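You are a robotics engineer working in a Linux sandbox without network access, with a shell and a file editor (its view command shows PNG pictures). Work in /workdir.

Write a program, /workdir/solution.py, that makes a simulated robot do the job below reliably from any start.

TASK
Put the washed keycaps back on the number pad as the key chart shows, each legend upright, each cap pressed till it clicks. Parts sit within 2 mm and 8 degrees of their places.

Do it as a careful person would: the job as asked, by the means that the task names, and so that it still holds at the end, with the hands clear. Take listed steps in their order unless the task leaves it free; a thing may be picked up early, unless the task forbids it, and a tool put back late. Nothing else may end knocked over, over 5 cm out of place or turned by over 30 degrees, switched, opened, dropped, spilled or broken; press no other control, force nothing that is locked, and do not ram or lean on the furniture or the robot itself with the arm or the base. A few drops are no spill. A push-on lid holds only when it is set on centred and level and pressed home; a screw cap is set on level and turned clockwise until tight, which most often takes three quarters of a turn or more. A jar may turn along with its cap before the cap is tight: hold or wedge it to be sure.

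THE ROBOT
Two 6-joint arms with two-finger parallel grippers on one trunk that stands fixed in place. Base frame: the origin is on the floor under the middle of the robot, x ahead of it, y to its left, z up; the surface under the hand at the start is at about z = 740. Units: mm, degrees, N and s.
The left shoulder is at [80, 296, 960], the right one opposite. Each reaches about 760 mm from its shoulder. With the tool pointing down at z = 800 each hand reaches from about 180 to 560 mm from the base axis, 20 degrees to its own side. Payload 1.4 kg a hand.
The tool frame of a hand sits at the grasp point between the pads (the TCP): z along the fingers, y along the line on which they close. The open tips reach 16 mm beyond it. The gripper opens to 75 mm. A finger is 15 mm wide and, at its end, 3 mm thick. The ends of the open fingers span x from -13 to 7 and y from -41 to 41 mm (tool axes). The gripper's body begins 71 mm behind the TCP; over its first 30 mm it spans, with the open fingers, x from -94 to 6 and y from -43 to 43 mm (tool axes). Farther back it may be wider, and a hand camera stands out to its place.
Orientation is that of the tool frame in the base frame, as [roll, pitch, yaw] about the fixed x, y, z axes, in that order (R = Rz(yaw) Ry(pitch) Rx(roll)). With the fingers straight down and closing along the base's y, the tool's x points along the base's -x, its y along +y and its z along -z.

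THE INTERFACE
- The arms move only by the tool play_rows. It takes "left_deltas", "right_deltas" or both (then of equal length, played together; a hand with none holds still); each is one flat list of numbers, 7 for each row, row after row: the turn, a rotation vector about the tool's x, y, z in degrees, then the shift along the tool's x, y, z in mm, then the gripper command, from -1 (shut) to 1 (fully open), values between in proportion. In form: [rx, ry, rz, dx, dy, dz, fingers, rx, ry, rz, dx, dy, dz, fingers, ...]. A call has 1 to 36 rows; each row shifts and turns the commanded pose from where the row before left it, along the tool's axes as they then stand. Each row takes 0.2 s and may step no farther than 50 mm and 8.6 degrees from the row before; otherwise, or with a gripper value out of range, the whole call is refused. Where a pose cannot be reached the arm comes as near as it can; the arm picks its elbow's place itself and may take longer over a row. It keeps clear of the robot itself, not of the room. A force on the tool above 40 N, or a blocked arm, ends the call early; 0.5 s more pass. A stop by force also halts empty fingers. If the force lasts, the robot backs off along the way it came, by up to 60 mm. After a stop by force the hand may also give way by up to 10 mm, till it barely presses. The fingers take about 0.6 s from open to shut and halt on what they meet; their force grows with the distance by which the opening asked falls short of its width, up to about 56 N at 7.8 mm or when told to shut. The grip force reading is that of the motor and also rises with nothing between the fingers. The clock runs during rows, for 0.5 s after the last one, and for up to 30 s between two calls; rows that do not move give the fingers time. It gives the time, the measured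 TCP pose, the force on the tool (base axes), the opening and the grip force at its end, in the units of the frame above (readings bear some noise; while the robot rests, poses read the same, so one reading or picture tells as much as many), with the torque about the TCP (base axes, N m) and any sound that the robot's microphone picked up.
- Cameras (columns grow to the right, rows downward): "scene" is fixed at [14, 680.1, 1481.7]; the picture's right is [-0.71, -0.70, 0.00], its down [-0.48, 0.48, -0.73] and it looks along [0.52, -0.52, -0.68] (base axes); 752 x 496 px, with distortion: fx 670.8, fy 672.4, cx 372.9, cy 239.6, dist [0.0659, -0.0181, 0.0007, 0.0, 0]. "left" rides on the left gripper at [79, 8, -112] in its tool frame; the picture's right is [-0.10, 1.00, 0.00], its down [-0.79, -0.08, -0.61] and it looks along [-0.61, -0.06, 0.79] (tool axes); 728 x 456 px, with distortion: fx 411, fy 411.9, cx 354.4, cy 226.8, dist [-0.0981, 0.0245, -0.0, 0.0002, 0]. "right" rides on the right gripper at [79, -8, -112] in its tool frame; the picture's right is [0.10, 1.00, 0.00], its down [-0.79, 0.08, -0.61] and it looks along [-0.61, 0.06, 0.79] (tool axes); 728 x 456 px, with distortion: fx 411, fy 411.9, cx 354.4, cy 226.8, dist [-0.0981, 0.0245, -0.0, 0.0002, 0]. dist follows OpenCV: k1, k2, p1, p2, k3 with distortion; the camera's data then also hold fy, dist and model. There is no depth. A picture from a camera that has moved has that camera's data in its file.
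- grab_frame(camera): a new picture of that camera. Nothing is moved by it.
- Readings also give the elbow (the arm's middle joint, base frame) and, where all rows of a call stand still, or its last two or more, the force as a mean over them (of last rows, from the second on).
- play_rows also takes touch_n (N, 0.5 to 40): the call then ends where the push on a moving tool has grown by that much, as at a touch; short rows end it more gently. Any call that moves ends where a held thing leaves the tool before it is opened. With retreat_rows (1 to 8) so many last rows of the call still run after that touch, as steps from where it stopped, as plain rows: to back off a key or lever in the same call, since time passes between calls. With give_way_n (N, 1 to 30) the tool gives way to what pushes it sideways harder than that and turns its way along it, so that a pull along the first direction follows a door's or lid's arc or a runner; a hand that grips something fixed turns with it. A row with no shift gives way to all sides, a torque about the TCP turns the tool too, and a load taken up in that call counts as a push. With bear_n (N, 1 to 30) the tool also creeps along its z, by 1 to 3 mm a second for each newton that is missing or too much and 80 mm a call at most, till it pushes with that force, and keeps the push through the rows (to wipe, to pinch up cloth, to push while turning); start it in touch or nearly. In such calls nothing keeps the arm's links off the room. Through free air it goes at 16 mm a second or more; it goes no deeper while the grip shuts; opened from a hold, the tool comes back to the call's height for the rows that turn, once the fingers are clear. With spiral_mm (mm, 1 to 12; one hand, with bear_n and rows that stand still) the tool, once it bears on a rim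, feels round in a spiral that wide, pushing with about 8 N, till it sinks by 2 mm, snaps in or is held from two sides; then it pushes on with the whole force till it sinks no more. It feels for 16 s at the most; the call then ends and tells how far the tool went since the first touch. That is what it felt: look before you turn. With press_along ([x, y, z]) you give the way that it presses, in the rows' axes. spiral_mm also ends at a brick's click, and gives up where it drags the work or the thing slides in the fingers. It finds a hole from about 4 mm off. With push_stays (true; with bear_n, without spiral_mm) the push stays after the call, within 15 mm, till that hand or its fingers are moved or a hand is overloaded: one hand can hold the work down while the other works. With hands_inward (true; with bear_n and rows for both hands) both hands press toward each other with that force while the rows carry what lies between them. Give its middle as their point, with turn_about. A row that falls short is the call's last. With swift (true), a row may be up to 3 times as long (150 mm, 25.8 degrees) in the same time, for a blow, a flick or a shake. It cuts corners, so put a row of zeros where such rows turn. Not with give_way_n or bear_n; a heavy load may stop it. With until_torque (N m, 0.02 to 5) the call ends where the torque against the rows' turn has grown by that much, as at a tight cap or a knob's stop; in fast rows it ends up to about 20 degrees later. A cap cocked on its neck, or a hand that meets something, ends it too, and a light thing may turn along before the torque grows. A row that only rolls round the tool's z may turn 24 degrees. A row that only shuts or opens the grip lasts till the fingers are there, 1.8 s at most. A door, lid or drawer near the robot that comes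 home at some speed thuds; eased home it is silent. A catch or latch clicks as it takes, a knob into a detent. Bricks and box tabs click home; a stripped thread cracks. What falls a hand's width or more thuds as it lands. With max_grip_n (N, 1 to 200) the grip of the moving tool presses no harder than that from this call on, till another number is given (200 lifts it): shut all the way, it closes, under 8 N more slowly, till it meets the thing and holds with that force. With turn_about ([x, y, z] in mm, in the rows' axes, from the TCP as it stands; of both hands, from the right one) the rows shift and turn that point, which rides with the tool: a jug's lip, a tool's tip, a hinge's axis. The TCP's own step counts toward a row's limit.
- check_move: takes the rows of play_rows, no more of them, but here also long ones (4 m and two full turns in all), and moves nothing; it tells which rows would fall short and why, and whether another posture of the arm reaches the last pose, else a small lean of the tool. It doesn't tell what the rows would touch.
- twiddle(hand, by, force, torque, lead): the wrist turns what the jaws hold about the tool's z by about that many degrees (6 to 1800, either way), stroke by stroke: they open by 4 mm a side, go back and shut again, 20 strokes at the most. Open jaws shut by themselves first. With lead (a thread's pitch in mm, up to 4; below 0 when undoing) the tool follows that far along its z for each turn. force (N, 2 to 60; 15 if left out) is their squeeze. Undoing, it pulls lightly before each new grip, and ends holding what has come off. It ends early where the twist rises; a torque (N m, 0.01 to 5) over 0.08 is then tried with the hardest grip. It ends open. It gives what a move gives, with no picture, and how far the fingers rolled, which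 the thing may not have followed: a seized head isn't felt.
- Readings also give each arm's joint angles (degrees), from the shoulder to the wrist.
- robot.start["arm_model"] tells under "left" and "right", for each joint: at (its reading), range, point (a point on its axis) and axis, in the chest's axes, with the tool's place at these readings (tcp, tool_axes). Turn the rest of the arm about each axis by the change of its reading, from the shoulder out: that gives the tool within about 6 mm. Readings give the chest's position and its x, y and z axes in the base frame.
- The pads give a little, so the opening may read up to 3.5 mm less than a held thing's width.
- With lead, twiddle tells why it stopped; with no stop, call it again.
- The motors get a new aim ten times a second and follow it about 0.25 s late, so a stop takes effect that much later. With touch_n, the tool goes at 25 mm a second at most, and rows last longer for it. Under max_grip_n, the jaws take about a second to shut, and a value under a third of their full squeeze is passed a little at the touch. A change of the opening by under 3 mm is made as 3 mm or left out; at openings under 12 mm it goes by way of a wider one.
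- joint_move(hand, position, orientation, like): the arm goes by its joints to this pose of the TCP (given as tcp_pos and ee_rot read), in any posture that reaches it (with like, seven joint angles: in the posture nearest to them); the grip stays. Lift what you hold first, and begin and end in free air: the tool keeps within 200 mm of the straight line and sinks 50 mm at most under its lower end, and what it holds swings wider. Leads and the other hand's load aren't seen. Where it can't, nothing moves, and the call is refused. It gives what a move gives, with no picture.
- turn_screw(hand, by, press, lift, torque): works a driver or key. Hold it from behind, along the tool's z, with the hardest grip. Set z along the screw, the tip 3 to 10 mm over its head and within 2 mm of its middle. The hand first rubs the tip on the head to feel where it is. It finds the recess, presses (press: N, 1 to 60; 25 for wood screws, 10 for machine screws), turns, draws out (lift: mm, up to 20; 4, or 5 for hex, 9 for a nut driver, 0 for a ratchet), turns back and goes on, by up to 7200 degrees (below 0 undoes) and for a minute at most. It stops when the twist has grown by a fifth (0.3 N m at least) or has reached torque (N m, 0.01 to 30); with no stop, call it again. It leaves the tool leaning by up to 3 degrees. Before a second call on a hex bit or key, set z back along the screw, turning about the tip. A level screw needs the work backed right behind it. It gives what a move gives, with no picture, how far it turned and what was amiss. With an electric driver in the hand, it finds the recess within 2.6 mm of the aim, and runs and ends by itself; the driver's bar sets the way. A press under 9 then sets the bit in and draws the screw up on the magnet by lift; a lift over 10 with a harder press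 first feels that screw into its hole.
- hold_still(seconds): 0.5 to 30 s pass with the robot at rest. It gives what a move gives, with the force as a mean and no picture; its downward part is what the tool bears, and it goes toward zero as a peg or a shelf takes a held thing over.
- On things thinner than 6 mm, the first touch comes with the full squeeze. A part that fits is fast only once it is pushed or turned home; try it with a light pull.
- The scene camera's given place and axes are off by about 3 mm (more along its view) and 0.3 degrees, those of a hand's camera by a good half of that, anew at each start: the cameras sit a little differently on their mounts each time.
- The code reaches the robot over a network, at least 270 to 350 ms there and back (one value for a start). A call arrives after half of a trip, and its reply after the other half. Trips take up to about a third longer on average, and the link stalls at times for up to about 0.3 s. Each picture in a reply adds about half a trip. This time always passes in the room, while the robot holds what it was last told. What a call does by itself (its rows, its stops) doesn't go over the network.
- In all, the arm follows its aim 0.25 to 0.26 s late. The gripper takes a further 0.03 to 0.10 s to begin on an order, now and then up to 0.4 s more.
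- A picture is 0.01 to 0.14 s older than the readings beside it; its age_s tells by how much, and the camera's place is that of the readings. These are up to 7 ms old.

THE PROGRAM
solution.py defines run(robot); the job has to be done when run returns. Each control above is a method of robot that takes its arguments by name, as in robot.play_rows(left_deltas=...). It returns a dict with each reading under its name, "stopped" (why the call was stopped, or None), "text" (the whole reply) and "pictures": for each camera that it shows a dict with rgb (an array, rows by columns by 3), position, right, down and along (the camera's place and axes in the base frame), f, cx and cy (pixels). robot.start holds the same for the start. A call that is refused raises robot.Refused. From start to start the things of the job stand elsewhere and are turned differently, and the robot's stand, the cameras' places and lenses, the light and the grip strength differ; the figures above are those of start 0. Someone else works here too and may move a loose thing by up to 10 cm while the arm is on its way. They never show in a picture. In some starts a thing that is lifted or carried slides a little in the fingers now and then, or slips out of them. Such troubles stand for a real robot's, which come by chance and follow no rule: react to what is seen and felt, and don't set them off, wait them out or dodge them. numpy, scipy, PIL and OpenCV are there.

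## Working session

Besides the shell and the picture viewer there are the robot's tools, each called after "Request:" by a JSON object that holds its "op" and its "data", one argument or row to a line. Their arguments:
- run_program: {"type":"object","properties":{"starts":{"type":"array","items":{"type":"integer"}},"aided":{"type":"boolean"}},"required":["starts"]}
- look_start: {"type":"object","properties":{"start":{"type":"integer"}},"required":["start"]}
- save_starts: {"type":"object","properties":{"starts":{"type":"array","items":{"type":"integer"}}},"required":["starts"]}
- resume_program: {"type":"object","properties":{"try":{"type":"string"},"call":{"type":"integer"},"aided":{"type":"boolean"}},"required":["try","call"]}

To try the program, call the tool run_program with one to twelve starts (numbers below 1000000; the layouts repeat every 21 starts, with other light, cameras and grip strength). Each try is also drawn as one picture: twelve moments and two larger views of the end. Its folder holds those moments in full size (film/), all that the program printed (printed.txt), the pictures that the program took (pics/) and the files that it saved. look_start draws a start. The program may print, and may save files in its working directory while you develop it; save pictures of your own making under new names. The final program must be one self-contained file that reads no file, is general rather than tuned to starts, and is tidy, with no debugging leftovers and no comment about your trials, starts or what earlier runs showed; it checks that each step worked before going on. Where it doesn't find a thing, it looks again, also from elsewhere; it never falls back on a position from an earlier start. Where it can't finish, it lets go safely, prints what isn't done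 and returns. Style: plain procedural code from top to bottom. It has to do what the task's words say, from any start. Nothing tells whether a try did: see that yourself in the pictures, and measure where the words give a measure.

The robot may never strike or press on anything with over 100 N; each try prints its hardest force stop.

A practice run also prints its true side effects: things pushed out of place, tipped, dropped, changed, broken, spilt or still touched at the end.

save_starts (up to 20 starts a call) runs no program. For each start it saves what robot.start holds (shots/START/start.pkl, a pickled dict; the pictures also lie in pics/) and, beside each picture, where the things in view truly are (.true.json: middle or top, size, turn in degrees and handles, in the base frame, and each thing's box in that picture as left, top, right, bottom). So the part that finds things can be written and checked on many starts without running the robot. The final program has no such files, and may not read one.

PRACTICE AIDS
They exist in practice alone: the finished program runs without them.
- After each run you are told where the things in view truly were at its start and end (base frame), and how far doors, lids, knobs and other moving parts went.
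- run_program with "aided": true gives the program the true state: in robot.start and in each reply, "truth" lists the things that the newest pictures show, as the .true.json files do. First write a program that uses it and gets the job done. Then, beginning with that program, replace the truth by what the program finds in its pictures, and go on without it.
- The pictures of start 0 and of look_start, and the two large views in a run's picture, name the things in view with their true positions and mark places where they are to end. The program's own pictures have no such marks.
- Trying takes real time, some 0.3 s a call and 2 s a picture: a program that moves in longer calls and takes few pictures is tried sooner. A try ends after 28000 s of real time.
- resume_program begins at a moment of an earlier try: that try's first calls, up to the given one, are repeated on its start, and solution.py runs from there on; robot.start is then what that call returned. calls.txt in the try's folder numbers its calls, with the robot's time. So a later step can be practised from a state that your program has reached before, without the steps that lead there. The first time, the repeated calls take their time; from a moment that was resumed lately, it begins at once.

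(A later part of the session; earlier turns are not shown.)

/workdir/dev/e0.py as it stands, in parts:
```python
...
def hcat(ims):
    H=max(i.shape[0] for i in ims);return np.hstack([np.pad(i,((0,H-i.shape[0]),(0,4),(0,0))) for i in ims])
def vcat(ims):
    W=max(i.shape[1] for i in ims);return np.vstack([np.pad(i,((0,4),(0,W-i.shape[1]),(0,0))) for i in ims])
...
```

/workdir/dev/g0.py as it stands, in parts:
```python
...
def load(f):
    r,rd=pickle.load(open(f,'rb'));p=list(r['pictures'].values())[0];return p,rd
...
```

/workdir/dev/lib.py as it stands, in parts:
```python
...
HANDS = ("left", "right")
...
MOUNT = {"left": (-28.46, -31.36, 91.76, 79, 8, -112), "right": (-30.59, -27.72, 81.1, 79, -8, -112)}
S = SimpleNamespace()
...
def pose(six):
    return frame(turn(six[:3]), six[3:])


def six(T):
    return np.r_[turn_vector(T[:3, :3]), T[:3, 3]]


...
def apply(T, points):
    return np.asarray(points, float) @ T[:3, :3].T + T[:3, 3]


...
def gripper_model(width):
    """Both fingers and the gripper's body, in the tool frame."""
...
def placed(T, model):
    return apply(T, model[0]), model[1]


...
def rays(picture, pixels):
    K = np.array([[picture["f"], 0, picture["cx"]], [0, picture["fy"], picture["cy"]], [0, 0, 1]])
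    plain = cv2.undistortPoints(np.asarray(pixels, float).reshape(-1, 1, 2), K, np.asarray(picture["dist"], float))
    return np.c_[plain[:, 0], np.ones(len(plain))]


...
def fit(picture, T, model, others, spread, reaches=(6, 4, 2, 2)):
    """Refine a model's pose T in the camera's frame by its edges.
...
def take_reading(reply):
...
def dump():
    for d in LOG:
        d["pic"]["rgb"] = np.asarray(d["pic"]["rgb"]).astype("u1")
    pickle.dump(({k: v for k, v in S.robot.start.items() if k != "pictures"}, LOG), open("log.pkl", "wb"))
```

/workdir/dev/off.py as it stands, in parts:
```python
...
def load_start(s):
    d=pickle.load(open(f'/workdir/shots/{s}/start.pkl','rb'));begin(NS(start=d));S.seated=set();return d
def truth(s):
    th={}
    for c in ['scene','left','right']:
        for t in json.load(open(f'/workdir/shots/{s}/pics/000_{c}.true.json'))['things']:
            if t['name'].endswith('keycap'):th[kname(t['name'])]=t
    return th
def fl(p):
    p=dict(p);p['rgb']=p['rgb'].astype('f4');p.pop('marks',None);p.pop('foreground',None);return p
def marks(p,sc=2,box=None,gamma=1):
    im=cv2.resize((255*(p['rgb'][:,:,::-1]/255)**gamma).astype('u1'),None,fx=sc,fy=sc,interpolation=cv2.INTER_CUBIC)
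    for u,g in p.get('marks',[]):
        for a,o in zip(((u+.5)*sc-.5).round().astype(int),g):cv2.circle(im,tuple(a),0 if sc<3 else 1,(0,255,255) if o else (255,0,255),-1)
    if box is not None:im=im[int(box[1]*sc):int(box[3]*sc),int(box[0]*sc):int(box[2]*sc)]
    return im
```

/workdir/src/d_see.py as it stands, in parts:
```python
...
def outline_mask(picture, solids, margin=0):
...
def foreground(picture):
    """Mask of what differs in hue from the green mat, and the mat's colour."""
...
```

```bash
cd /workdir && cat src/c_motion.py && cat src/d_see.py && cat src/z_dev.py && cat dev/build.sh dev/off.py dev/t1.py
```

```text
# ---------------------------------------------------------------- where the hands truly are

# Per arm the filter holds: four joint offsets that turn the tool, an offset of its place in the base
# and in the tool frame, five terms that vary with posture, and a local rest that fades as the arm moves.
ARM_SPREAD = np.r_[0.8, 3.5, 3.5, 3.5, [4] * 6, [2] * 5]
LOCAL_SPREAD = np.array([0.35, 0.35, 0.35, 1.5, 1.5, 1.5])
ARM_STATE = {"left": slice(0, 21), "right": slice(21, 42)}
LOCAL_STATE = {"left": slice(15, 21), "right": slice(36, 42)}
PAD_STATE = slice(42, 45)


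def error_terms(hand, q):
    """How the filter's state turns and shifts the tool at joint angles q."""
    T, J = forward(hand, q)
    terms = np.zeros((6, 45))
    arm = terms[:, ARM_STATE[hand]]
    arm[:3, :4] = J[:3, [0, 3, 4, 5]]
    arm[3:, 4:15] = np.c_[np.eye(3), T[:3, :3] - S.home[hand][0][:3, :3], (J - S.home[hand][1])[3:, :5]]
    arm[:, 15:] = np.eye(6)
    return terms


def tool_pose(hand):
    return moved(read_pose(hand), error_terms(hand, read_joints(hand)) @ S.state)


def camera_pose(hand):
    return tool_pose(hand) @ S.mount[hand]


def joints_for(hand, T):
    """The joint readings at which the tool truly stands at T."""
    q = inverse(hand, T)
    for _ in range(2):
        if q is None:
            q = np.array([0, 55, 50, 40, 90, 0])
        q = inverse(hand, moved(T, -error_terms(hand, q) @ S.state))
    return q


def pad_pose():
    return flat(*S.state[PAD_STATE])


def learn(hand, seen, on_pad=False):
    """Update the filter from a fitted thing that lies flat on the table, or from the pad as a landmark."""
    tool = tool_pose(hand)
    found = tool @ S.mount[hand] @ seen.T
    expected = pad_pose() if on_pad else flat(found[0, 3], found[1, 3], yaw_of(found))
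    terms = error_terms(hand, read_joints(hand))
    terms[3:] += np.radians(np.cross(terms[:3].T, found[:3, 3] - tool[:3, 3])).T
    terms[[3, 4, 2], PAD_STATE] = -np.eye(3)
    axes = np.kron(np.eye(2), found[:3, :3])
    floor = np.diag(np.square([0.15] * 3 + [0.2] * 3 if on_pad else [2] * 3 + [0.5] * 3))
    noise = axes @ inv(seen.information + 1e-4 * np.eye(6)) @ axes.T * 0.6 + floor
    rows = slice(None) if on_pad else [0, 1, 5]
    terms, noise, error = terms[rows], noise[rows][:, rows], difference(expected, found)[rows]
    gain = S.doubt @ terms.T @ inv(terms @ S.doubt @ terms.T + noise)
    S.state = S.state + gain @ error
    S.doubt = S.doubt - gain @ terms @ S.doubt
    S.doubt = (S.doubt + S.doubt.T) / 2


def take_reading(reply):
    for hand in HANDS:
        travelled = norm(np.array(reply[hand + "_joint angles"])[JOINTS] - read_joints(hand))
        keep, local = np.exp(-(travelled + 0.5) / 25), LOCAL_STATE[hand]
        S.state[local] *= keep
        S.doubt[local] *= keep
        S.doubt[:, local] *= keep
        S.doubt[local, local] += np.diag((1 - keep ** 2) * LOCAL_SPREAD ** 2)
    S.reading = reply


def begin(robot):
    S.robot, S.reading = robot, robot.start
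    S.aim = {hand: read_pose(hand) for hand in HANDS}
    S.aim_joints = {hand: read_joints(hand) for hand in HANDS}
    S.opening = {hand: S.reading[hand + "_width"] for hand in HANDS}
    S.mount = {hand: pose(MOUNT[hand]) for hand in HANDS}
    S.home = {hand: forward(hand, (0, 40, 80, 40, 90, 0)) for hand in HANDS}
    S.lag = {hand: FRICTION * APPROACH for hand in HANDS}
    S.state = np.zeros(45)
    S.doubt = np.diag(np.r_[ARM_SPREAD, LOCAL_SPREAD, ARM_SPREAD, LOCAL_SPREAD, 100, 100, 20] ** 2)


# ---------------------------------------------------------------- moving

APPROACH = np.array([1, 1, 1, -1, 1, 1])
SIDEWAYS = np.array([1, 0, 0, 0, 1, 1])


def play(hand, path, opening=None, **options):
    """Command a list of joint angles, one row each; rows that are too long are split."""
    if opening is not None:
        S.opening[hand] = opening
    rows, last, previous = [], S.aim[hand], S.aim_joints[hand]
    for q in path:
        step = six(inv(last) @ forward(hand, q)[0])
        parts = int(max(norm(step[:3]) / 7.5, norm(step[3:]) / 40)) + 1
        for between in np.linspace(previous, q, parts + 1)[1:]:
            T = forward(hand, between)[0]
            rows.append([*six(inv(last) @ T), S.opening[hand] / 37.5 - 1])
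            last = T
        previous = q
    heard = ""
    for first in range(0, len(rows), 36):
        reply = S.robot.play_rows(**{hand + "_deltas": np.ravel(rows[first:first + 36]).tolist()}, **options)
        take_reading(reply)
        heard += reply["text"]
        if reply["stopped"]:
            last, previous = read_pose(hand), read_joints(hand)
            break
    S.aim[hand], S.aim_joints[hand] = last, np.array(previous, float)
    trace(hand, len(rows))  #DEV
    return heard


# ---------------------------------------------------------------- finding things

def snapshot(hand, tag=""):
    reply = S.robot.grab_frame(camera=hand)
    picture = dict(reply["pictures"][hand])
    picture["rgb"] = picture["rgb"].astype(np.float32)
    keep(hand, picture, reply, tag)  #DEV
    return picture


def own_gripper(hand):
    return placed(inv(S.mount[hand]), gripper_model(S.reading[hand + "_width"]))


def outline_mask(picture, solids, margin=0):
    mask = np.zeros(picture["rgb"].shape[:2], np.uint8)
    for solid in solids:
        line = solid[EDGES[:, 0]] + (solid[EDGES[:, 1]] - solid[EDGES[:, 0]]) * np.linspace(0, 1, 5)[:, None, None]
        line = line[line[..., 2] > 5]
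        line = line[(abs(line[:, :2]) < 1.6 * line[:, 2:]).all(1)]
        if len(line) > 2:
            hull = cv2.convexHull((project(picture, line) * 16).round().astype(np.int32))
            cv2.fillConvexPoly(mask, hull, 1, shift=4)
    return cv2.dilate(mask, np.ones((2 * margin + 1,) * 2, np.uint8)) > 0


def foreground(picture):
    """Mask of what differs in hue from the green mat, and the mat's colour."""
    if "foreground" not in picture:
        smooth = cv2.GaussianBlur(picture["rgb"], (0, 0), 1.0)
        logs = np.log(smooth + 3)
        hue = logs[..., 1:2] - logs[..., ::2]
        green = (hue[..., 0] > 0.2) & (hue.sum(2) > 0.5) & (hue[..., 1] > 0.05)
        if not green.any():
            green[:] = True
        off = (hue - np.median(hue[green], axis=0)) * (0.8, 1.15)
        mask = (norm(off, axis=2) > 0.25).astype(np.uint8)
        mask = cv2.morphologyEx(mask, cv2.MORPH_OPEN, np.ones((3, 3), np.uint8))
        picture["foreground"] = cv2.morphologyEx(mask, cv2.MORPH_CLOSE, np.ones((3, 3), np.uint8)) > 0
        picture["mat"] = np.median(smooth[green], axis=0)
    return picture["foreground"]


def on_plane(picture, camera, pixel, z):
    direction = camera[:3, :3] @ rays(picture, pixel)[0]
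    return camera[:3, 3] + direction * (z - camera[2, 3]) / min(direction[2], -0.05)


def sampled(picture, image, points):
    """The image at points given in the camera's frame; zero where they are out of view."""
    ahead = (abs(points[..., :2]) < 1.3 * points[..., 2:]).all(-1)
    pixels = np.where(ahead[..., None], project(picture, np.where(ahead[..., None], points, 1)), -9)
    return cv2.remap(np.asarray(image, np.float32), pixels.astype(np.float32), None, cv2.INTER_LINEAR)


def search_pad(hand, picture):
    """Look for the pad anywhere in the picture, by comparing its drawn likeness with a view from above."""
    camera, model, gripper = camera_pose(hand), pad_model(S.seated), own_gripper(hand)
    foreground(picture)
    step, level = 1.5, TABLE_Z + 20
    x, y = np.meshgrid(np.arange(250, 800, step), np.arange(-250, 450, step), indexing="ij")
    points = apply(inv(camera), np.dstack([x, y, np.full_like(x, level)]))
    known = sampled(picture, ~outline_mask(picture, gripper[0], 5), points)[..., None] > 0.99
    view = (sampled(picture, picture["rgb"] / picture["mat"], points) - 1) * known
    view = cv2.GaussianBlur(np.clip(view, -1, 1.2), (0, 0), 1.2)
    near = np.dstack([*np.meshgrid(*[np.arange(-60, 61) * step] * 2, indexing="ij"), np.zeros((121, 121))])
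    guesses = []
    for yaw in range(-30, 31, 6):
        place = np.array([520, 100, level])
        for _ in range(2):
            directions = apply(inv(camera), place + near).reshape(-1, 3)
            solids = placed(inv(camera) @ flat(*place[:2], yaw), model)[0]
            hit = cast(solids, directions / np.maximum(directions[:, 2:], 1))[1]
            likeness = (COLOURS[np.r_[model[1], MAT][hit]] / COLOURS[MAT] - 1).reshape(121, 121, 3)
            likeness = cv2.GaussianBlur(likeness.astype(np.float32), (0, 0), 1.2)
            match = cv2.matchTemplate(view, likeness, cv2.TM_CCORR_NORMED)
            i, j = np.unravel_index(np.nan_to_num(match).argmax(), match.shape)
            place = np.array([x[i + 60, 0], y[0, j + 60], level])
        guesses.append((match[i, j], flat(*place[:2], yaw)))
    guesses.sort(key=lambda guess: -guess[0])
    fits = [fit(picture, inv(camera) @ T, model, [gripper], (6, 6, 6, 15, 15, 15), (8, 6, 4, 3, 2, 2))
            for _, T in guesses[:3]]
    return max(fits, key=lambda seen: seen.share * seen.count)


def find_caps(hand, picture):
    """Fit a cap to each cap-sized patch on the mat."""
    camera, gripper = camera_pose(hand), own_gripper(hand)
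    hidden = outline_mask(picture, gripper[0], 4)
    count, labels, stats, middles = cv2.connectedComponentsWithStats((foreground(picture) & ~hidden).astype(np.uint8))
    caps = []
    for i in range(1, count):
        place = on_plane(picture, camera, middles[i], TABLE_Z + 6)
        distance = apply(inv(camera), place)[2]
        area = stats[i, 4] * (distance / picture["f"]) ** 2
        if not 150 < area < 1500 or distance > 420:
            continue
        patch = labels == i
        red, green, blue = np.median(picture["rgb"][patch], axis=0) / picture["mat"] * COLOURS[MAT]
        kinds = ["Enter"] if red > 1.4 * green else ["1", "0"] if red + green > 1.25 * blue + 55 else ["-", "+"]
        tries = []
        for kind in kinds:
            for yaw in range(0, 180 if extra_size(kind).any() else 90, 10):
                T = flat(*place[:2], yaw)
                hull = cv2.convexHull(project(picture, apply(inv(camera) @ T, cap_model(kind)[0][0])).astype(np.float32))
                moments = cv2.moments(hull)
                middle = np.array([moments["m10"], moments["m01"]]) / moments["m00"]
                T[:2, 3] += (place - on_plane(picture, camera, middle, TABLE_Z + 6))[:2]
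                drawn = np.zeros(patch.shape, np.uint8)
                cv2.fillConvexPoly(drawn, ((hull + middles[i] - middle) * 16).astype(np.int32), 1, shift=4)
                both = drawn[patch].sum()
                tries.append((both / (stats[i, 4] + drawn[~hidden].sum() - both), kind, T))
        overlap, kind, T = max(tries, key=lambda t: t[0])
        if overlap > 0.55:
            seen = fit(picture, inv(camera) @ T, cap_model(kind), [gripper], (1.5, 1.5, 10, 5, 5, 5), (4, 3, 2, 2))
            seen.kind, seen.overlap = kind, overlap
            caps.append(seen)
    return caps


DEBUG = True
import pickle, time
np.set_printoptions(precision=2, suppress=True, linewidth=200)
LOG = []
def trace(hand, n):
    r = S.reading
    extra = [l for l in r["text"].split("\n") if not l.startswith(("left", "right", "chest", "time_s"))]
    print("   t %.0f %s %2d rows p" % (r["time_s"], hand[0], n), r[hand + "_tcp_pos"], "aim-q", S.aim_joints[hand] - read_joints(hand), "F", r[hand + "_force"], "w", r[hand + "_width"], r[hand + "_finger_force"], extra or "", flush=True)
def keep(hand, picture, reply, tag=""):
    picture["n"] = len(LOG)
    LOG.append(dict(h=hand, pic=picture, truth=reply.get("truth"), tag=tag, r={k: v for k, v in S.reading.items() if k not in ("pictures", "truth")}, state=S.state.copy(), mount=S.mount[hand].copy() if hand in S.mount else None, aim=dict(S.aim_joints)))
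def dump():
    for d in LOG:
        d["pic"]["rgb"] = np.asarray(d["pic"]["rgb"]).astype("u1")
    pickle.dump(({k: v for k, v in S.robot.start.items() if k != "pictures"}, LOG), open("log.pkl", "wb"))
#!/bin/bash
# usage: build.sh [extra.py]  -> development build
cd /workdir; cat src/[a-y]_*.py src/z_dev.py > dev/lib.py; cat dev/lib.py $1 > solution.py
import pickle,sys,time,json,numpy as np,cv2
from types import SimpleNamespace as NS
from lib import *
from e0 import hcat,vcat,kname as _k
def kname(n):
    k=_k(n);return {'num':'Num','enter':'Enter'}.get(k,k)
def load_start(s):
    d=pickle.load(open(f'/workdir/shots/{s}/start.pkl','rb'));begin(NS(start=d));S.seated=set();return d
def truth(s):
    th={}
    for c in ['scene','left','right']:
        for t in json.load(open(f'/workdir/shots/{s}/pics/000_{c}.true.json'))['things']:
            if t['name'].endswith('keycap'):th[kname(t['name'])]=t
    return th
def fl(p):
    p=dict(p);p['rgb']=p['rgb'].astype('f4');p.pop('marks',None);p.pop('foreground',None);return p
def marks(p,sc=2,box=None,gamma=1):
    im=cv2.resize((255*(p['rgb'][:,:,::-1]/255)**gamma).astype('u1'),None,fx=sc,fy=sc,interpolation=cv2.INTER_CUBIC)
    for u,g in p.get('marks',[]):
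        for a,o in zip(((u+.5)*sc-.5).round().astype(int),g):cv2.circle(im,tuple(a),0 if sc<3 else 1,(0,255,255) if o else (255,0,255),-1)
    if box is not None:im=im[int(box[1]*sc):int(box[3]*sc),int(box[0]*sc):int(box[2]*sc)]
    return im
from off import *
load_start(0);am,log=pickle.load(open('runs/004_start0/log.pkl','rb'));th=truth(0);h='left';ims=[]
for i in [0]+list(range(33,46)):
    if i==36:continue
    d=log[i];take_reading(d['r']);p=fl(d['pic']);t=time.time()
    s=search_pad(h,p);t1=time.time()
    if i==0:
        T=camera_pose(h)@s.T;S.state[PAD_STATE]=T[0,3],T[1,3],yaw_of(T)
    print(i,'%.2f'%s.share,s.count,'pred err',difference(camera_pose(h)@s.T,pad_pose()),'%.1fs'%(t1-t),end=' ')
    learn(h,s,True);p['marks']=p['marks'][-1:]
    caps=find_caps(h,p);print(S.state[PAD_STATE],'%.1fs'%(time.time()-t1));o=''
    for c in caps:
        T=camera_pose(h)@c.T;k=min(th,key=lambda k:norm(th[k]['centre'][:2]-T[:2,3]))
        o+=' | %s:%s %.2f %.2f %s %.0f'%(k,c.kind,c.overlap,c.share,(T[:3,3]-th[k]['centre']+[0,0,6]).round(0),wrap(yaw_of(T)-th[k]['yaw'],90))
    if i in(0,41,43):print(o)
    if i in(41,43):
        im=marks(p,1);im[outline_mask(p,own_gripper(h)[0],4)]+=30;ims.append(hcat([im,np.dstack([foreground(p)*255]*3).astype('u1')]))
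cv2.imwrite('dev/v.png',vcat(ims))
```

View /workdir/start0/pics/000_scene.png

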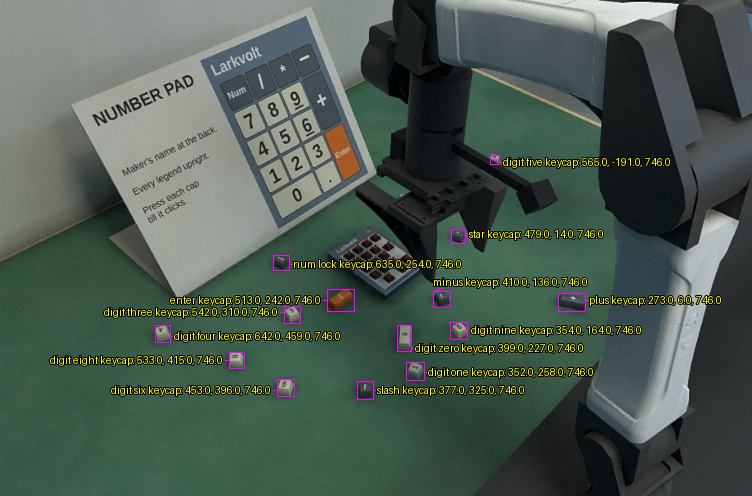

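View /workdir/dev/v.png

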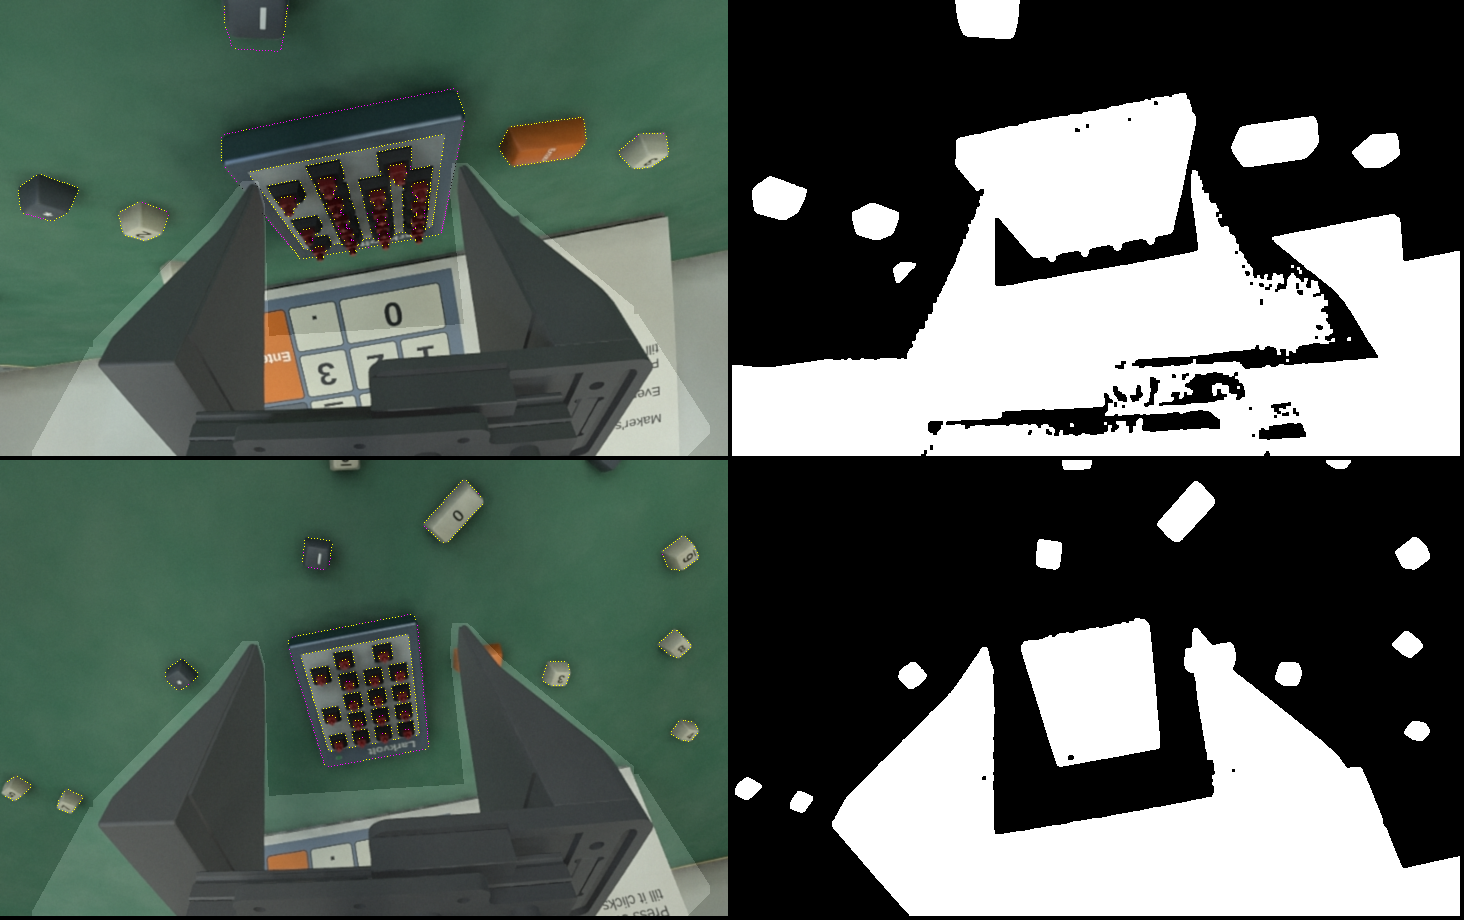

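```bash
cd /workdir && cat > dev/a5.py <<'E'
from off import *
np.set_printoptions(precision=1,suppress=True,linewidth=200)
for s in range(20):
    d=load_start(s);th=truth(s)
    print(s,'n',len(th),d['arm_model']['left']['point'][0],d['chest position'],d['left_tcp_pos'],d['right_tcp_pos'])
th=truth(0)
for k,t in th.items():print(k,t['centre'],t['yaw'])
print(json.dumps(load_start(0)['arm_model']['left']))
E
python3 dev/a5.py; cat runs/004_start0/calls.txt | head -20
```

```text
0 n 16 [60.0, 300.0, -40.9] [0.1, 0.1, 960.0] [308.8, 248.5, 985.5] [265.5, -66.0, 998.3]
1 n 16 [60.0, 300.0, -40.9] [0.1, -0.1, 960.1] [264.5, 461.9, 974.0] [310.0, -118.6, 958.3]
2 n 16 [60.0, 300.0, -40.9] [0.1, -0.2, 959.9] [344.1, 193.8, 957.7] [263.1, -458.5, 977.2]
3 n 16 [60.0, 300.0, -40.9] [0.0, -0.0, 960.0] [307.1, 124.7, 958.4] [256.2, -84.9, 1012.1]
4 n 16 [60.0, 300.0, -40.9] [-0.0, -0.0, 960.2] [276.7, 445.0, 956.4] [247.9, -109.0, 1017.7]
5 n 16 [60.0, 300.0, -40.9] [0.1, -0.0, 959.9] [295.0, 157.3, 994.3] [281.3, -432.6, 955.4]
6 n 16 [60.0, 300.0, -40.9] [0.1, 0.1, 960.1] [298.8, 304.9, 958.8] [299.2, -394.9, 954.9]
7 n 16 [60.0, 300.0, -40.9] [0.0, 0.0, 960.0] [321.4, 308.3, 957.1] [300.5, -392.3, 954.8]
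8 n 16 [60.0, 300.0, -40.9] [-0.0, -0.2, 960.0] [303.7, 134.0, 957.8] [304.4, -134.6, 978.0]
9 n 16 [60.0, 300.0, -40.9] [-0.1, 0.1, 960.1] [271.1, 451.1, 1014.0] [304.0, -131.9, 996.0]
10 n 16 [60.0, 300.0, -40.9] [0.0, -0.1, 959.9] [350.6, 181.3, 957.7] [302.4, -143.6, 1023.4]
11 n 16 [60.0, 300.0, -40.9] [-0.1, -0.1, 960.0] [351.7, 176.1, 958.0] [281.6, -435.0, 976.1]
12 n 16 [60.0, 300.0, -40.9] [0.1, 0.2, 960.2] [244.3, 484.1, 998.9] [316.6, -98.8, 979.6]
13 n 16 [60.0, 300.0, -40.9] [-0.1, -0.1, 960.0] [347.4, 184.6, 958.2] [269.6, -452.5, 994.4]
14 n 16 [60.0, 300.0, -40.9] [-0.2, 0.1, 960.0] [269.3, 575.9, 958.6] [268.2, -39.8, 957.5]
15 n 16 [60.0, 300.0, -40.9] [0.1, -0.1, 960.0] [234.3, 494.3, 985.1] [313.2, -111.0, 958.4]
16 n 16 [60.0, 300.0, -40.9] [0.0, 0.1, 960.1] [264.2, 457.8, 955.6] [301.4, -137.6, 957.8]
17 n 16 [60.0, 300.0, -40.9] [-0.1, 0.1, 959.8] [342.2, 192.9, 957.9] [273.1, -447.0, 978.0]
18 n 16 [60.0, 300.0, -40.9] [0.2, -0.2, 960.1] [267.9, 454.2, 991.4] [353.5, -171.9, 958.1]
19 n 16 [60.0, 300.0, -40.9] [-0.1, 0.1, 960.0] [266.6, 456.0, 1019.5] [298.0, -147.6, 1024.9]
Num [635.0, 254.0, 746.0] 15.0
/ [377.0, 325.0, 746.0] 52.0
* [479.0, 14.0, 746.0] -69.0
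- [410.0, 136.0, 746.0] -19.0
7 [592.0, -151.0, 746.0] 129.0
8 [533.0, 415.0, 746.0] -42.0
9 [354.0, 164.0, 746.0] 82.0
+ [273.0, 6.0, 746.0] 119.0
4 [642.0, 459.0, 746.0] 68.0
5 [565.0, -191.0, 746.0] -156.0
6 [453.0, 396.0, 746.0] -145.0
1 [352.0, 258.0, 746.0] -70.0
2 [518.0, 38.0, 746.0] -160.0
3 [542.0, 310.0, 746.0] -102.0
Enter [513.0, 242.0, 746.0] -4.0
0 [399.0, 227.0, 746.0] -49.0
{"at": [10.21, 5.42, 0.0, 97.64, 76.92, 90.4, 10.0], "range": [[-148.0, 173.0], [-88.0, 118.0], [0.0, 0.0], [2.0, 175.0], [-88.0, 88.0], [2.0, 178.0], [-118.0, 118.0]], "point": [[60.0, 300.0, -40.9], [79.7, 296.4, 0.0], [79.7, 296.4, 0.0], [104.2, 292.0, 262.8], [352.5, 247.3, 265.9], [391.4, 240.3, 191.9], [352.5, 247.6, 156.6]], "axis": [[0.0, 0.0, -1.0], [0.1773, 0.9842, 0.0], [0.0, 0.0, 0.0], [0.1773, 0.9842, 0.0], [0.1773, 0.9842, 0.0], [0.9842, -0.1773, 0.0002], [-0.0014, -0.0068, 1.0]], "slides": [false, false, false, false, false, false, false], "tcp": [308.7, 248.6, 25.5], "tool_axes": [[-1.0, 0.0037, -0.0014], [0.0037, 1.0, 0.0068], [0.0014, 0.0068, -1.0]]}
1 3.1 s play_rows
2 6.2 s play_rows
3 6.5 s grab_frame
4 8.0 s play_rows
5 8.3 s grab_frame
6 9.7 s play_rows
7 10.0 s grab_frame
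8 11.4 s play_rows
9 11.8 s grab_frame
10 13.2 s play_rows
11 13.5 s grab_frame
12 14.9 s play_rows
13 15.2 s grab_frame
14 16.6 s play_rows
15 17.0 s grab_frame
16 18.5 s play_rows
17 18.8 s grab_frame
18 20.2 s play_rows
19 20.5 s grab_frame
20 22.0 s play_rows
```

```bash
cd /workdir && cat > dev/t2.py <<'E'
from off import *
load_start(0);am,log=pickle.load(open('runs/004_start0/log.pkl','rb'));h='left';ims=[]
for i,d in enumerate(log):
    w=d['r']['left_width']
    if w<74 or i in(0,43):
        take_reading(d['r']);p=fl(d['pic'])
        m=gripper_model(w)
        s=fit(p,inv(S.mount[h]),(m[0][:4],m[1][:4]),[placed(inv(S.mount[h]),(m[0][4:],m[1][4:]))],(.15,.15,.15,2,2,2),(6,4,2,2))
        print(i,w,s.share,s.count,six(S.mount[h]@s.T))
        if len(ims)<6: ims.append(marks(p,3,(200,150,530,330),0.7))
cv2.imwrite('dev/v.png',vcat([hcat(ims[:2]),hcat(ims[2:4])]))
E
python3 dev/t2.py
```

```text
0 75.0 0.6470588235294118 165 [-0.05 -0.15  0.03 -1.07  1.21 -0.8 ]
43 75.0 0.6549019607843137 167 [-0.05 -0.16  0.03 -1.05  1.21 -0.89]
47 56.1 0.6275303643724697 155 [-0.07 -0.13  0.04 -1.41  1.13 -0.41]
48 38.0 0.6172839506172839 150 [-0.15 -0.1   0.05 -1.19  1.15 -1.29]
49 23.1 0.5843621399176955 142 [-0.13 -0.13  0.03 -1.18  1.15 -1.63]
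50 14.9 0.5981308411214953 192 [-0.16 -0.11 -0.01 -0.35  1.21 -3.1 ]
51 0.0 0.31496062992125984 40 [ 0.05 -0.03 -0.01 -1.6  -0.36 -1.03]
52 22.1 0.052 13 [-0.    0.   -0.   -0.69  0.53  0.95]
53 22.1 0.08130081300813008 20 [ 0.02  0.   -0.01 -0.9  -0.18 -1.33]
```

View /workdir/dev/v.png

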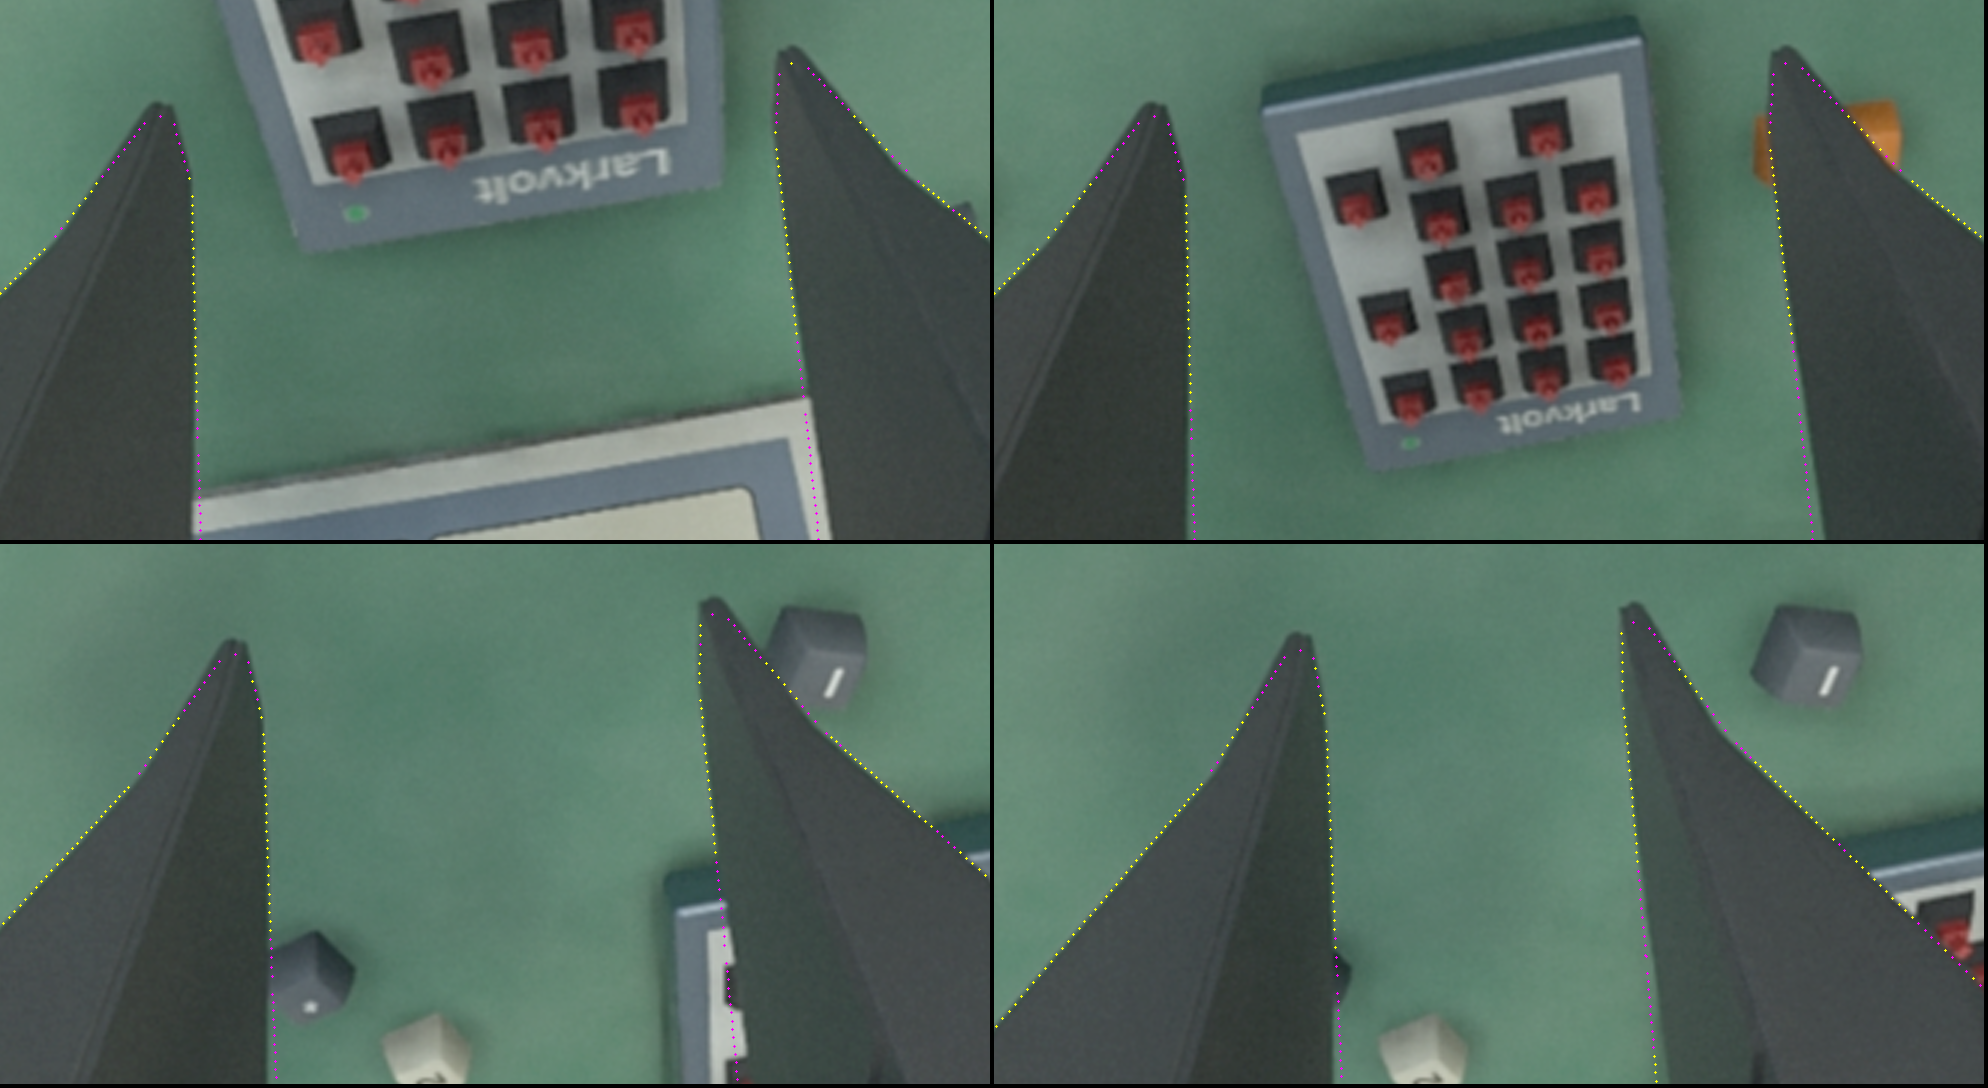

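```bash
cd /workdir && cat > dev/f2.py <<'E'
from off import *
from scipy.optimize import least_squares
from scipy.sparse import lil_matrix
np.set_printoptions(precision=2,suppress=True,linewidth=200)
def contour(p,h,w,mount):
    g=placed(inv(mount),gripper_model(w))
    fg=foreground(p);big=outline_mask(p,g[0][:4],9)
    gray=cv2.GaussianBlur(p['rgb'],(0,0),.6)
    cs=cv2.findContours((fg&big).astype('u1'),cv2.RETR_LIST,cv2.CHAIN_APPROX_NONE)[0]
    P=[];N=[]
    for c in cs:
        c=c[:,0].astype(float)
        if len(c)<60:continue
        t=gaussian_filter1d(c,1.5,axis=0,order=1,mode='wrap');n=np.c_[t[:,1],-t[:,0]];n/=norm(n,axis=1)[:,None]+1e-9
        P.append(c);N.append(n)
    P=np.vstack(P);N=np.vstack(N)
    st=np.arange(-5,5.01,.25);L=(P[:,None]+N[:,None]*st[:,None]).astype('f4')
    v=cv2.remap(p['rgb'],L[...,0],L[...,1],cv2.INTER_CUBIC)
    a=v[:,:6].mean(1);b=v[:,-6:].mean(1);sw=a[:,1]>b[:,1]
    v[sw]=v[sw,::-1];N[sw]*=-1;a=v[:,:6].mean(1);b=v[:,-6:].mean(1)
    ok=(b[:,1]>1.3*b[:,0])&(b[:,1]-a[:,1]>25)&(a[:,1]<1.3*a[:,0])&(abs(a[:,2]-a[:,0])<8)&(b[:,1]<1.5*p['mat'][1])
    s=gaussian_filter1d(v[...,1],2.5,axis=1,order=1);k=s[:,8:-8].argmax(1)+8;i=np.arange(len(k))
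    o=st[k]+np.clip(.5*(s[i,k-1]-s[i,k+1])/np.minimum(s[i,k-1]-2*s[i,k]+s[i,k+1],-1e-6),-1,1)/4
    Q=(P+N*o[:,None])[ok];r=rays(p,Q)[:,:2]
    return r[r[:,1]<0.2]
data=[];ng=0
for s in range(20):
    d=load_start(s)
    for h in HANDS:
        data.append((ng,h,75.,contour(fl(d['pictures'][h]),h,75,S.mount[h])));ng+=1
load_start(0);am,log=pickle.load(open('runs/004_start0/log.pkl','rb'))
for i in(43,47,48,49,50):
    w=log[i]['r']['left_width'];data.append((0,'left',w,contour(fl(log[i]['pic']),'left',w,S.mount['left'])))
pickle.dump(data,open('dev/fing.pkl','wb'))
print([len(d[3]) for d in data])
im=np.full((700,1500,3),255,'u1')
for g,h,w,r in data:
    if h=='left' and w==75:
        for u in (r*1500+[800,350]).astype(int):cv2.circle(im,tuple(u),0,(g*6,255-g*6,g*37%255))
cv2.imwrite('dev/v.png',im)
E
python3 dev/f2.py
```

```text
Traceback (most recent call last):
  File "/workdir/dev/f2.py", line 30, in <module>
    data.append((ng,h,75.,contour(fl(d['pictures'][h]),h,75,S.mount[h])));ng+=1
                          ~~~~~~~^^^^^^^^^^^^^^^^^^^^^^^^^^^^^^^^^^^^^^
  File "/workdir/dev/f2.py", line 24, in contour
    Q=(P+N*o[:,None])[ok];r=rays(p,Q)[:,:2]
                            ~~~~^^^^^
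  File "/workdir/dev/lib.py", line 229, in rays
    plain = cv2.undistortPoints(np.asarray(pixels, float).reshape(-1, 1, 2), K, np.asarray(picture["dist"], float))
cv2.error: OpenCV(4.12.0) /io/opencv/modules/calib3d/src/undistort.dispatch.cpp:347: error: (-215:Assertion failed) CV_IS_MAT(_src) && CV_IS_MAT(_dst) && (_src->rows == 1 || _src->cols == 1) && (_dst->rows == 1 || _dst->cols == 1) && _src->cols + _src->rows - 1 == _dst->rows + _dst->cols - 1 && (CV_MAT_TYPE(_src->type) == CV_32FC2 || CV_MAT_TYPE(_src->type) == CV_64FC2) && (CV_MAT_TYPE(_dst->type) == CV_32FC2 || CV_MAT_TYPE(_dst->type) == CV_64FC2) in function 'cvUndistortPointsInternal'
```

View /workdir/dev/v.png

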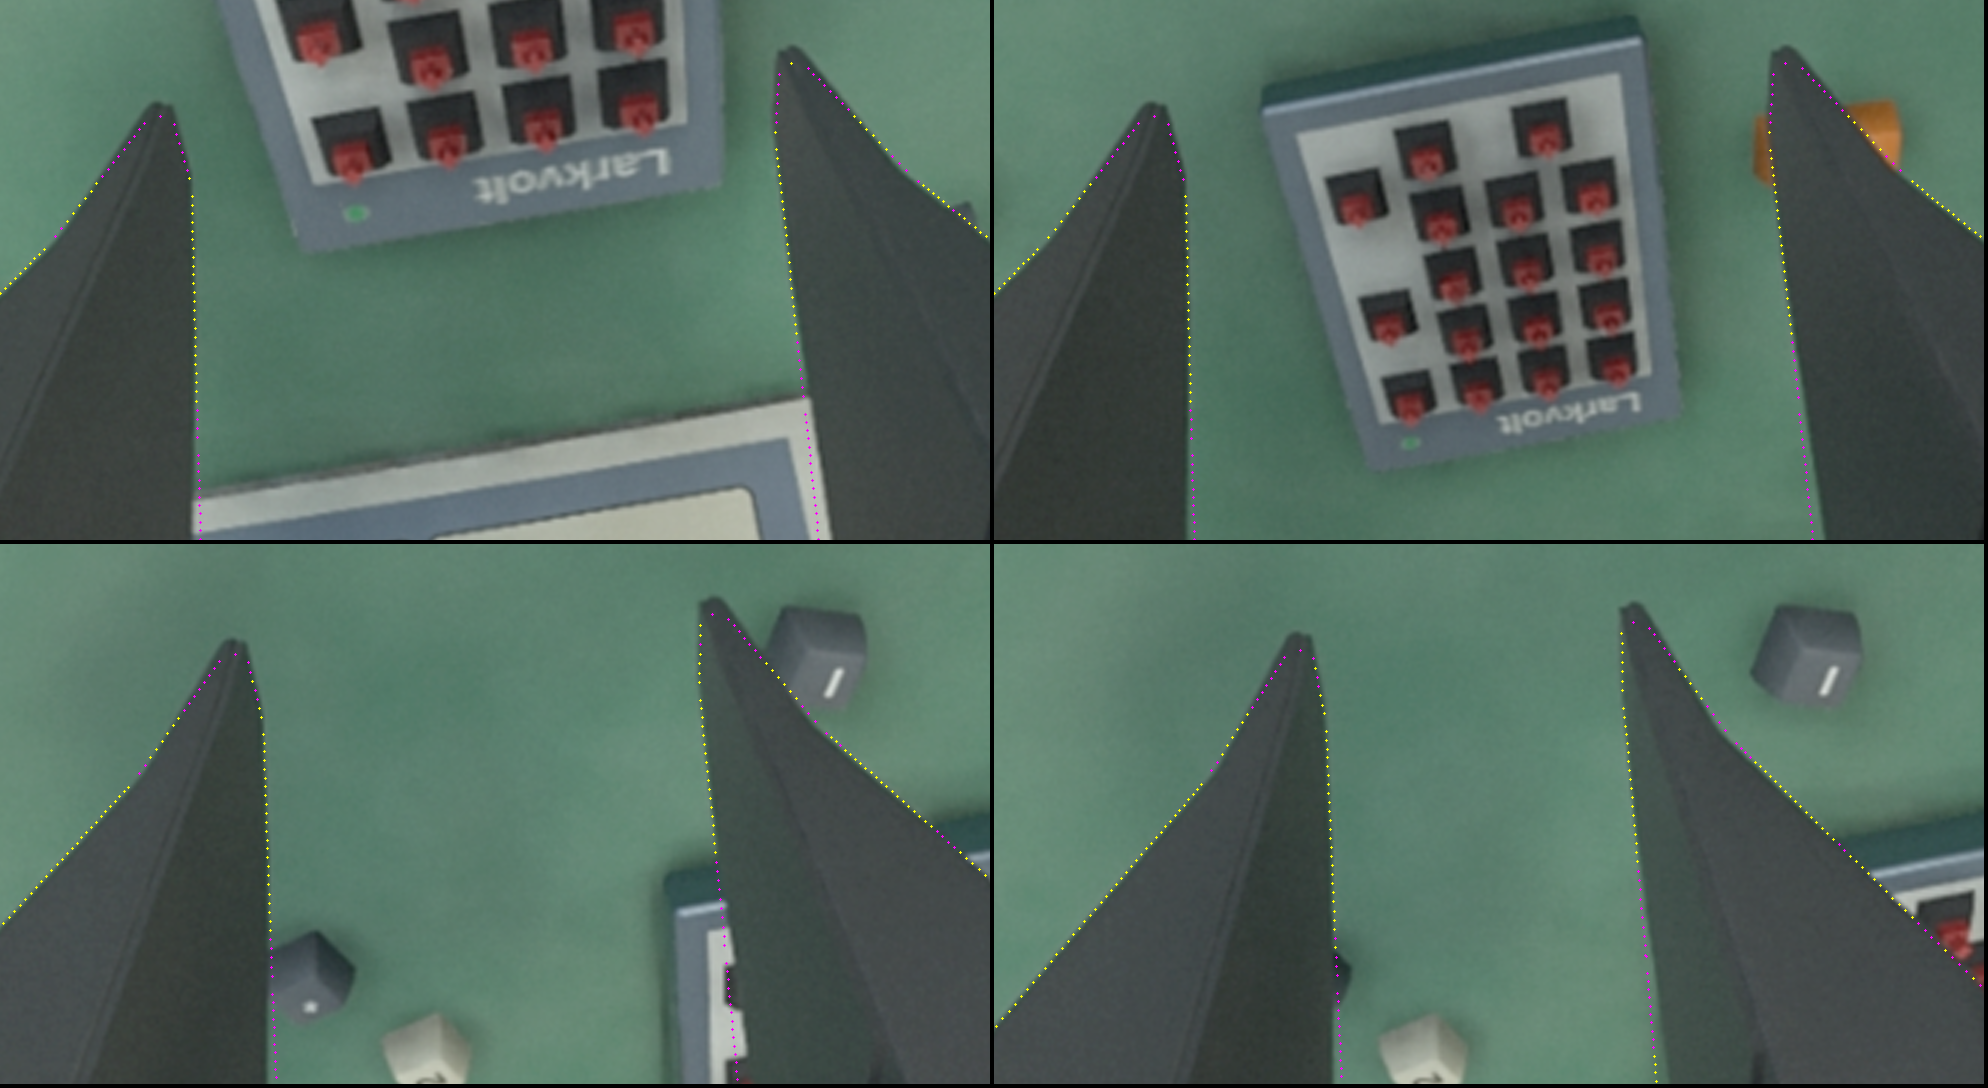

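```bash
cd /workdir && sed -i 's/Q=(P+N\*o\[:,None\])\[ok\];r=/Q=(P+N*o[:,None])[ok]\n    if len(Q)==0:return np.zeros((0,2))\n    r=/; s/(abs(a\[:,2\]-a\[:,0\])<8)/(abs(a[:,2]-a[:,0])<14)/; s/(a\[:,1\]<1.3\*a\[:,0\])/(a[:,1]<1.45*a[:,0])/; s/b\[:,1\]-a\[:,1\]>25/b[:,1]-a[:,1]>15/' dev/f2.py && python3 dev/f2.py && cat > dev/f3.py <<'E'
from off import *
from scipy.optimize import least_squares
from scipy.sparse import lil_matrix
np.set_printoptions(precision=2,suppress=True,linewidth=200)
data=[(g,h,w,r[::2]) for g,h,w,r in pickle.load(open('dev/fing.pkl','rb')) if len(r)>100]
def gm(w,a):
    solids=[]
    for side in(-1,1):
        rings=[[(fr,side*w/2,z),(back,side*w/2,z),(back,side*(w/2+th),z),(fr,side*(w/2+th),z)] for fr,back,th,z in a.reshape(3,4)]
        solids+=[rings[1]+rings[0],rings[2]+rings[1]]
    return np.array(solids)
def sd(solids,r):
    out=[]
    for s in solids:
        u=s[:,:2]/s[:,2:];i=cv2.convexHull(u.astype('f4'),returnPoints=False)[:,0];a=u[i];e=np.roll(a,-1,0)-a
        n=np.c_[e[:,1],-e[:,0]]/norm(e,axis=1)[:,None]
        if ((a.mean(0)-a[0])@n[0])>0:n=-n
        out.append((r@n.T-(a*n).sum(1)).max(1))
    return np.min(out,0)*411
a0=np.array([2.1,-9,2.8,18.3,2.1,-31,9,-6.6,2.1,-71,27,-52.]);G=40
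def res(x):
    a=x[:12];m=x[12:].reshape(G,6);o=[]
    for g,h,w,r in data:o.append(sd(apply(inv(pose(MOUNT[h]))@pose(m[g]),gm(w,a)),r))
    return np.r_[np.concatenate(o),(m/[.12,.12,.12,1.2,1.2,1.2]).ravel()*.5,(a-a0)*.05]
n=sum(len(d[3]) for d in data);sp=lil_matrix((n+G*6+12,12+G*6));k=0
for g,h,w,r in data:sp[k:k+len(r),:12]=1;sp[k:k+len(r),12+g*6:18+g*6]=1;k+=len(r)
for i in range(G*6):sp[n+i,12+i]=1
for i in range(12):sp[n+G*6+i,i]=1
x=np.r_[a0,np.zeros(G*6)]
for fs in(2,.6):
    x=least_squares(res,x,jac_sparsity=sp,loss='soft_l1',f_scale=fs,max_nfev=40,x_scale=np.r_[[1]*12,[.1,.1,.1,1,1,1]*G]).x
r=res(x)[:n];print(x[:12].reshape(3,4),np.percentile(abs(r),[50,80,95]));m=x[12:].reshape(G,6);print(m.mean(0),m.std(0),m[0]);print(m[0::2].mean(0),m[1::2].mean(0))
im=np.full((500,1300,3),255,'u1');k=0
for g,h,w,q in data:
    e=r[k:k+len(q)];k+=len(q)
    if h=='left' and g in(0,2,4):
        for u,ee in zip((q*1500+[700,200]).astype(int),e):cv2.circle(im,tuple(u),1,(255,0,0) if ee<-.5 else (0,0,255) if ee>.5 else (0,160,0),-1)
cv2.imwrite('dev/v.png',im)
E
rm dev/v.png; time python3 dev/f3.py
```

```text
[449, 399, 322, 311, 343, 278, 410, 352, 263, 432, 427, 259, 450, 264, 395, 254, 318, 277, 402, 337, 417, 375, 430, 284, 370, 335, 395, 258, 313, 429, 385, 263, 413, 295, 420, 262, 334, 324, 354, 372, 508, 282, 259, 274, 293]
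[[  6.37  -5.3    2.74  14.82]
 [  6.17 -25.4    7.56 -11.32]
 [  7.01 -42.82  23.95 -53.15]] [0.13 0.34 0.93]
[-0.01  0.01 -0.01  0.07 -0.52  0.05] [0.12 0.11 0.13 1.6  1.08 1.65] [-0.13  0.14 -0.24 -4.08  1.15  3.96]
[-0.04  0.03 -0.06 -0.22 -0.1   0.41] [ 0.01 -0.02  0.04  0.35 -0.94 -0.3 ]
real	0m9.471s
user	0m9.394s
sys	0m0.096s
```

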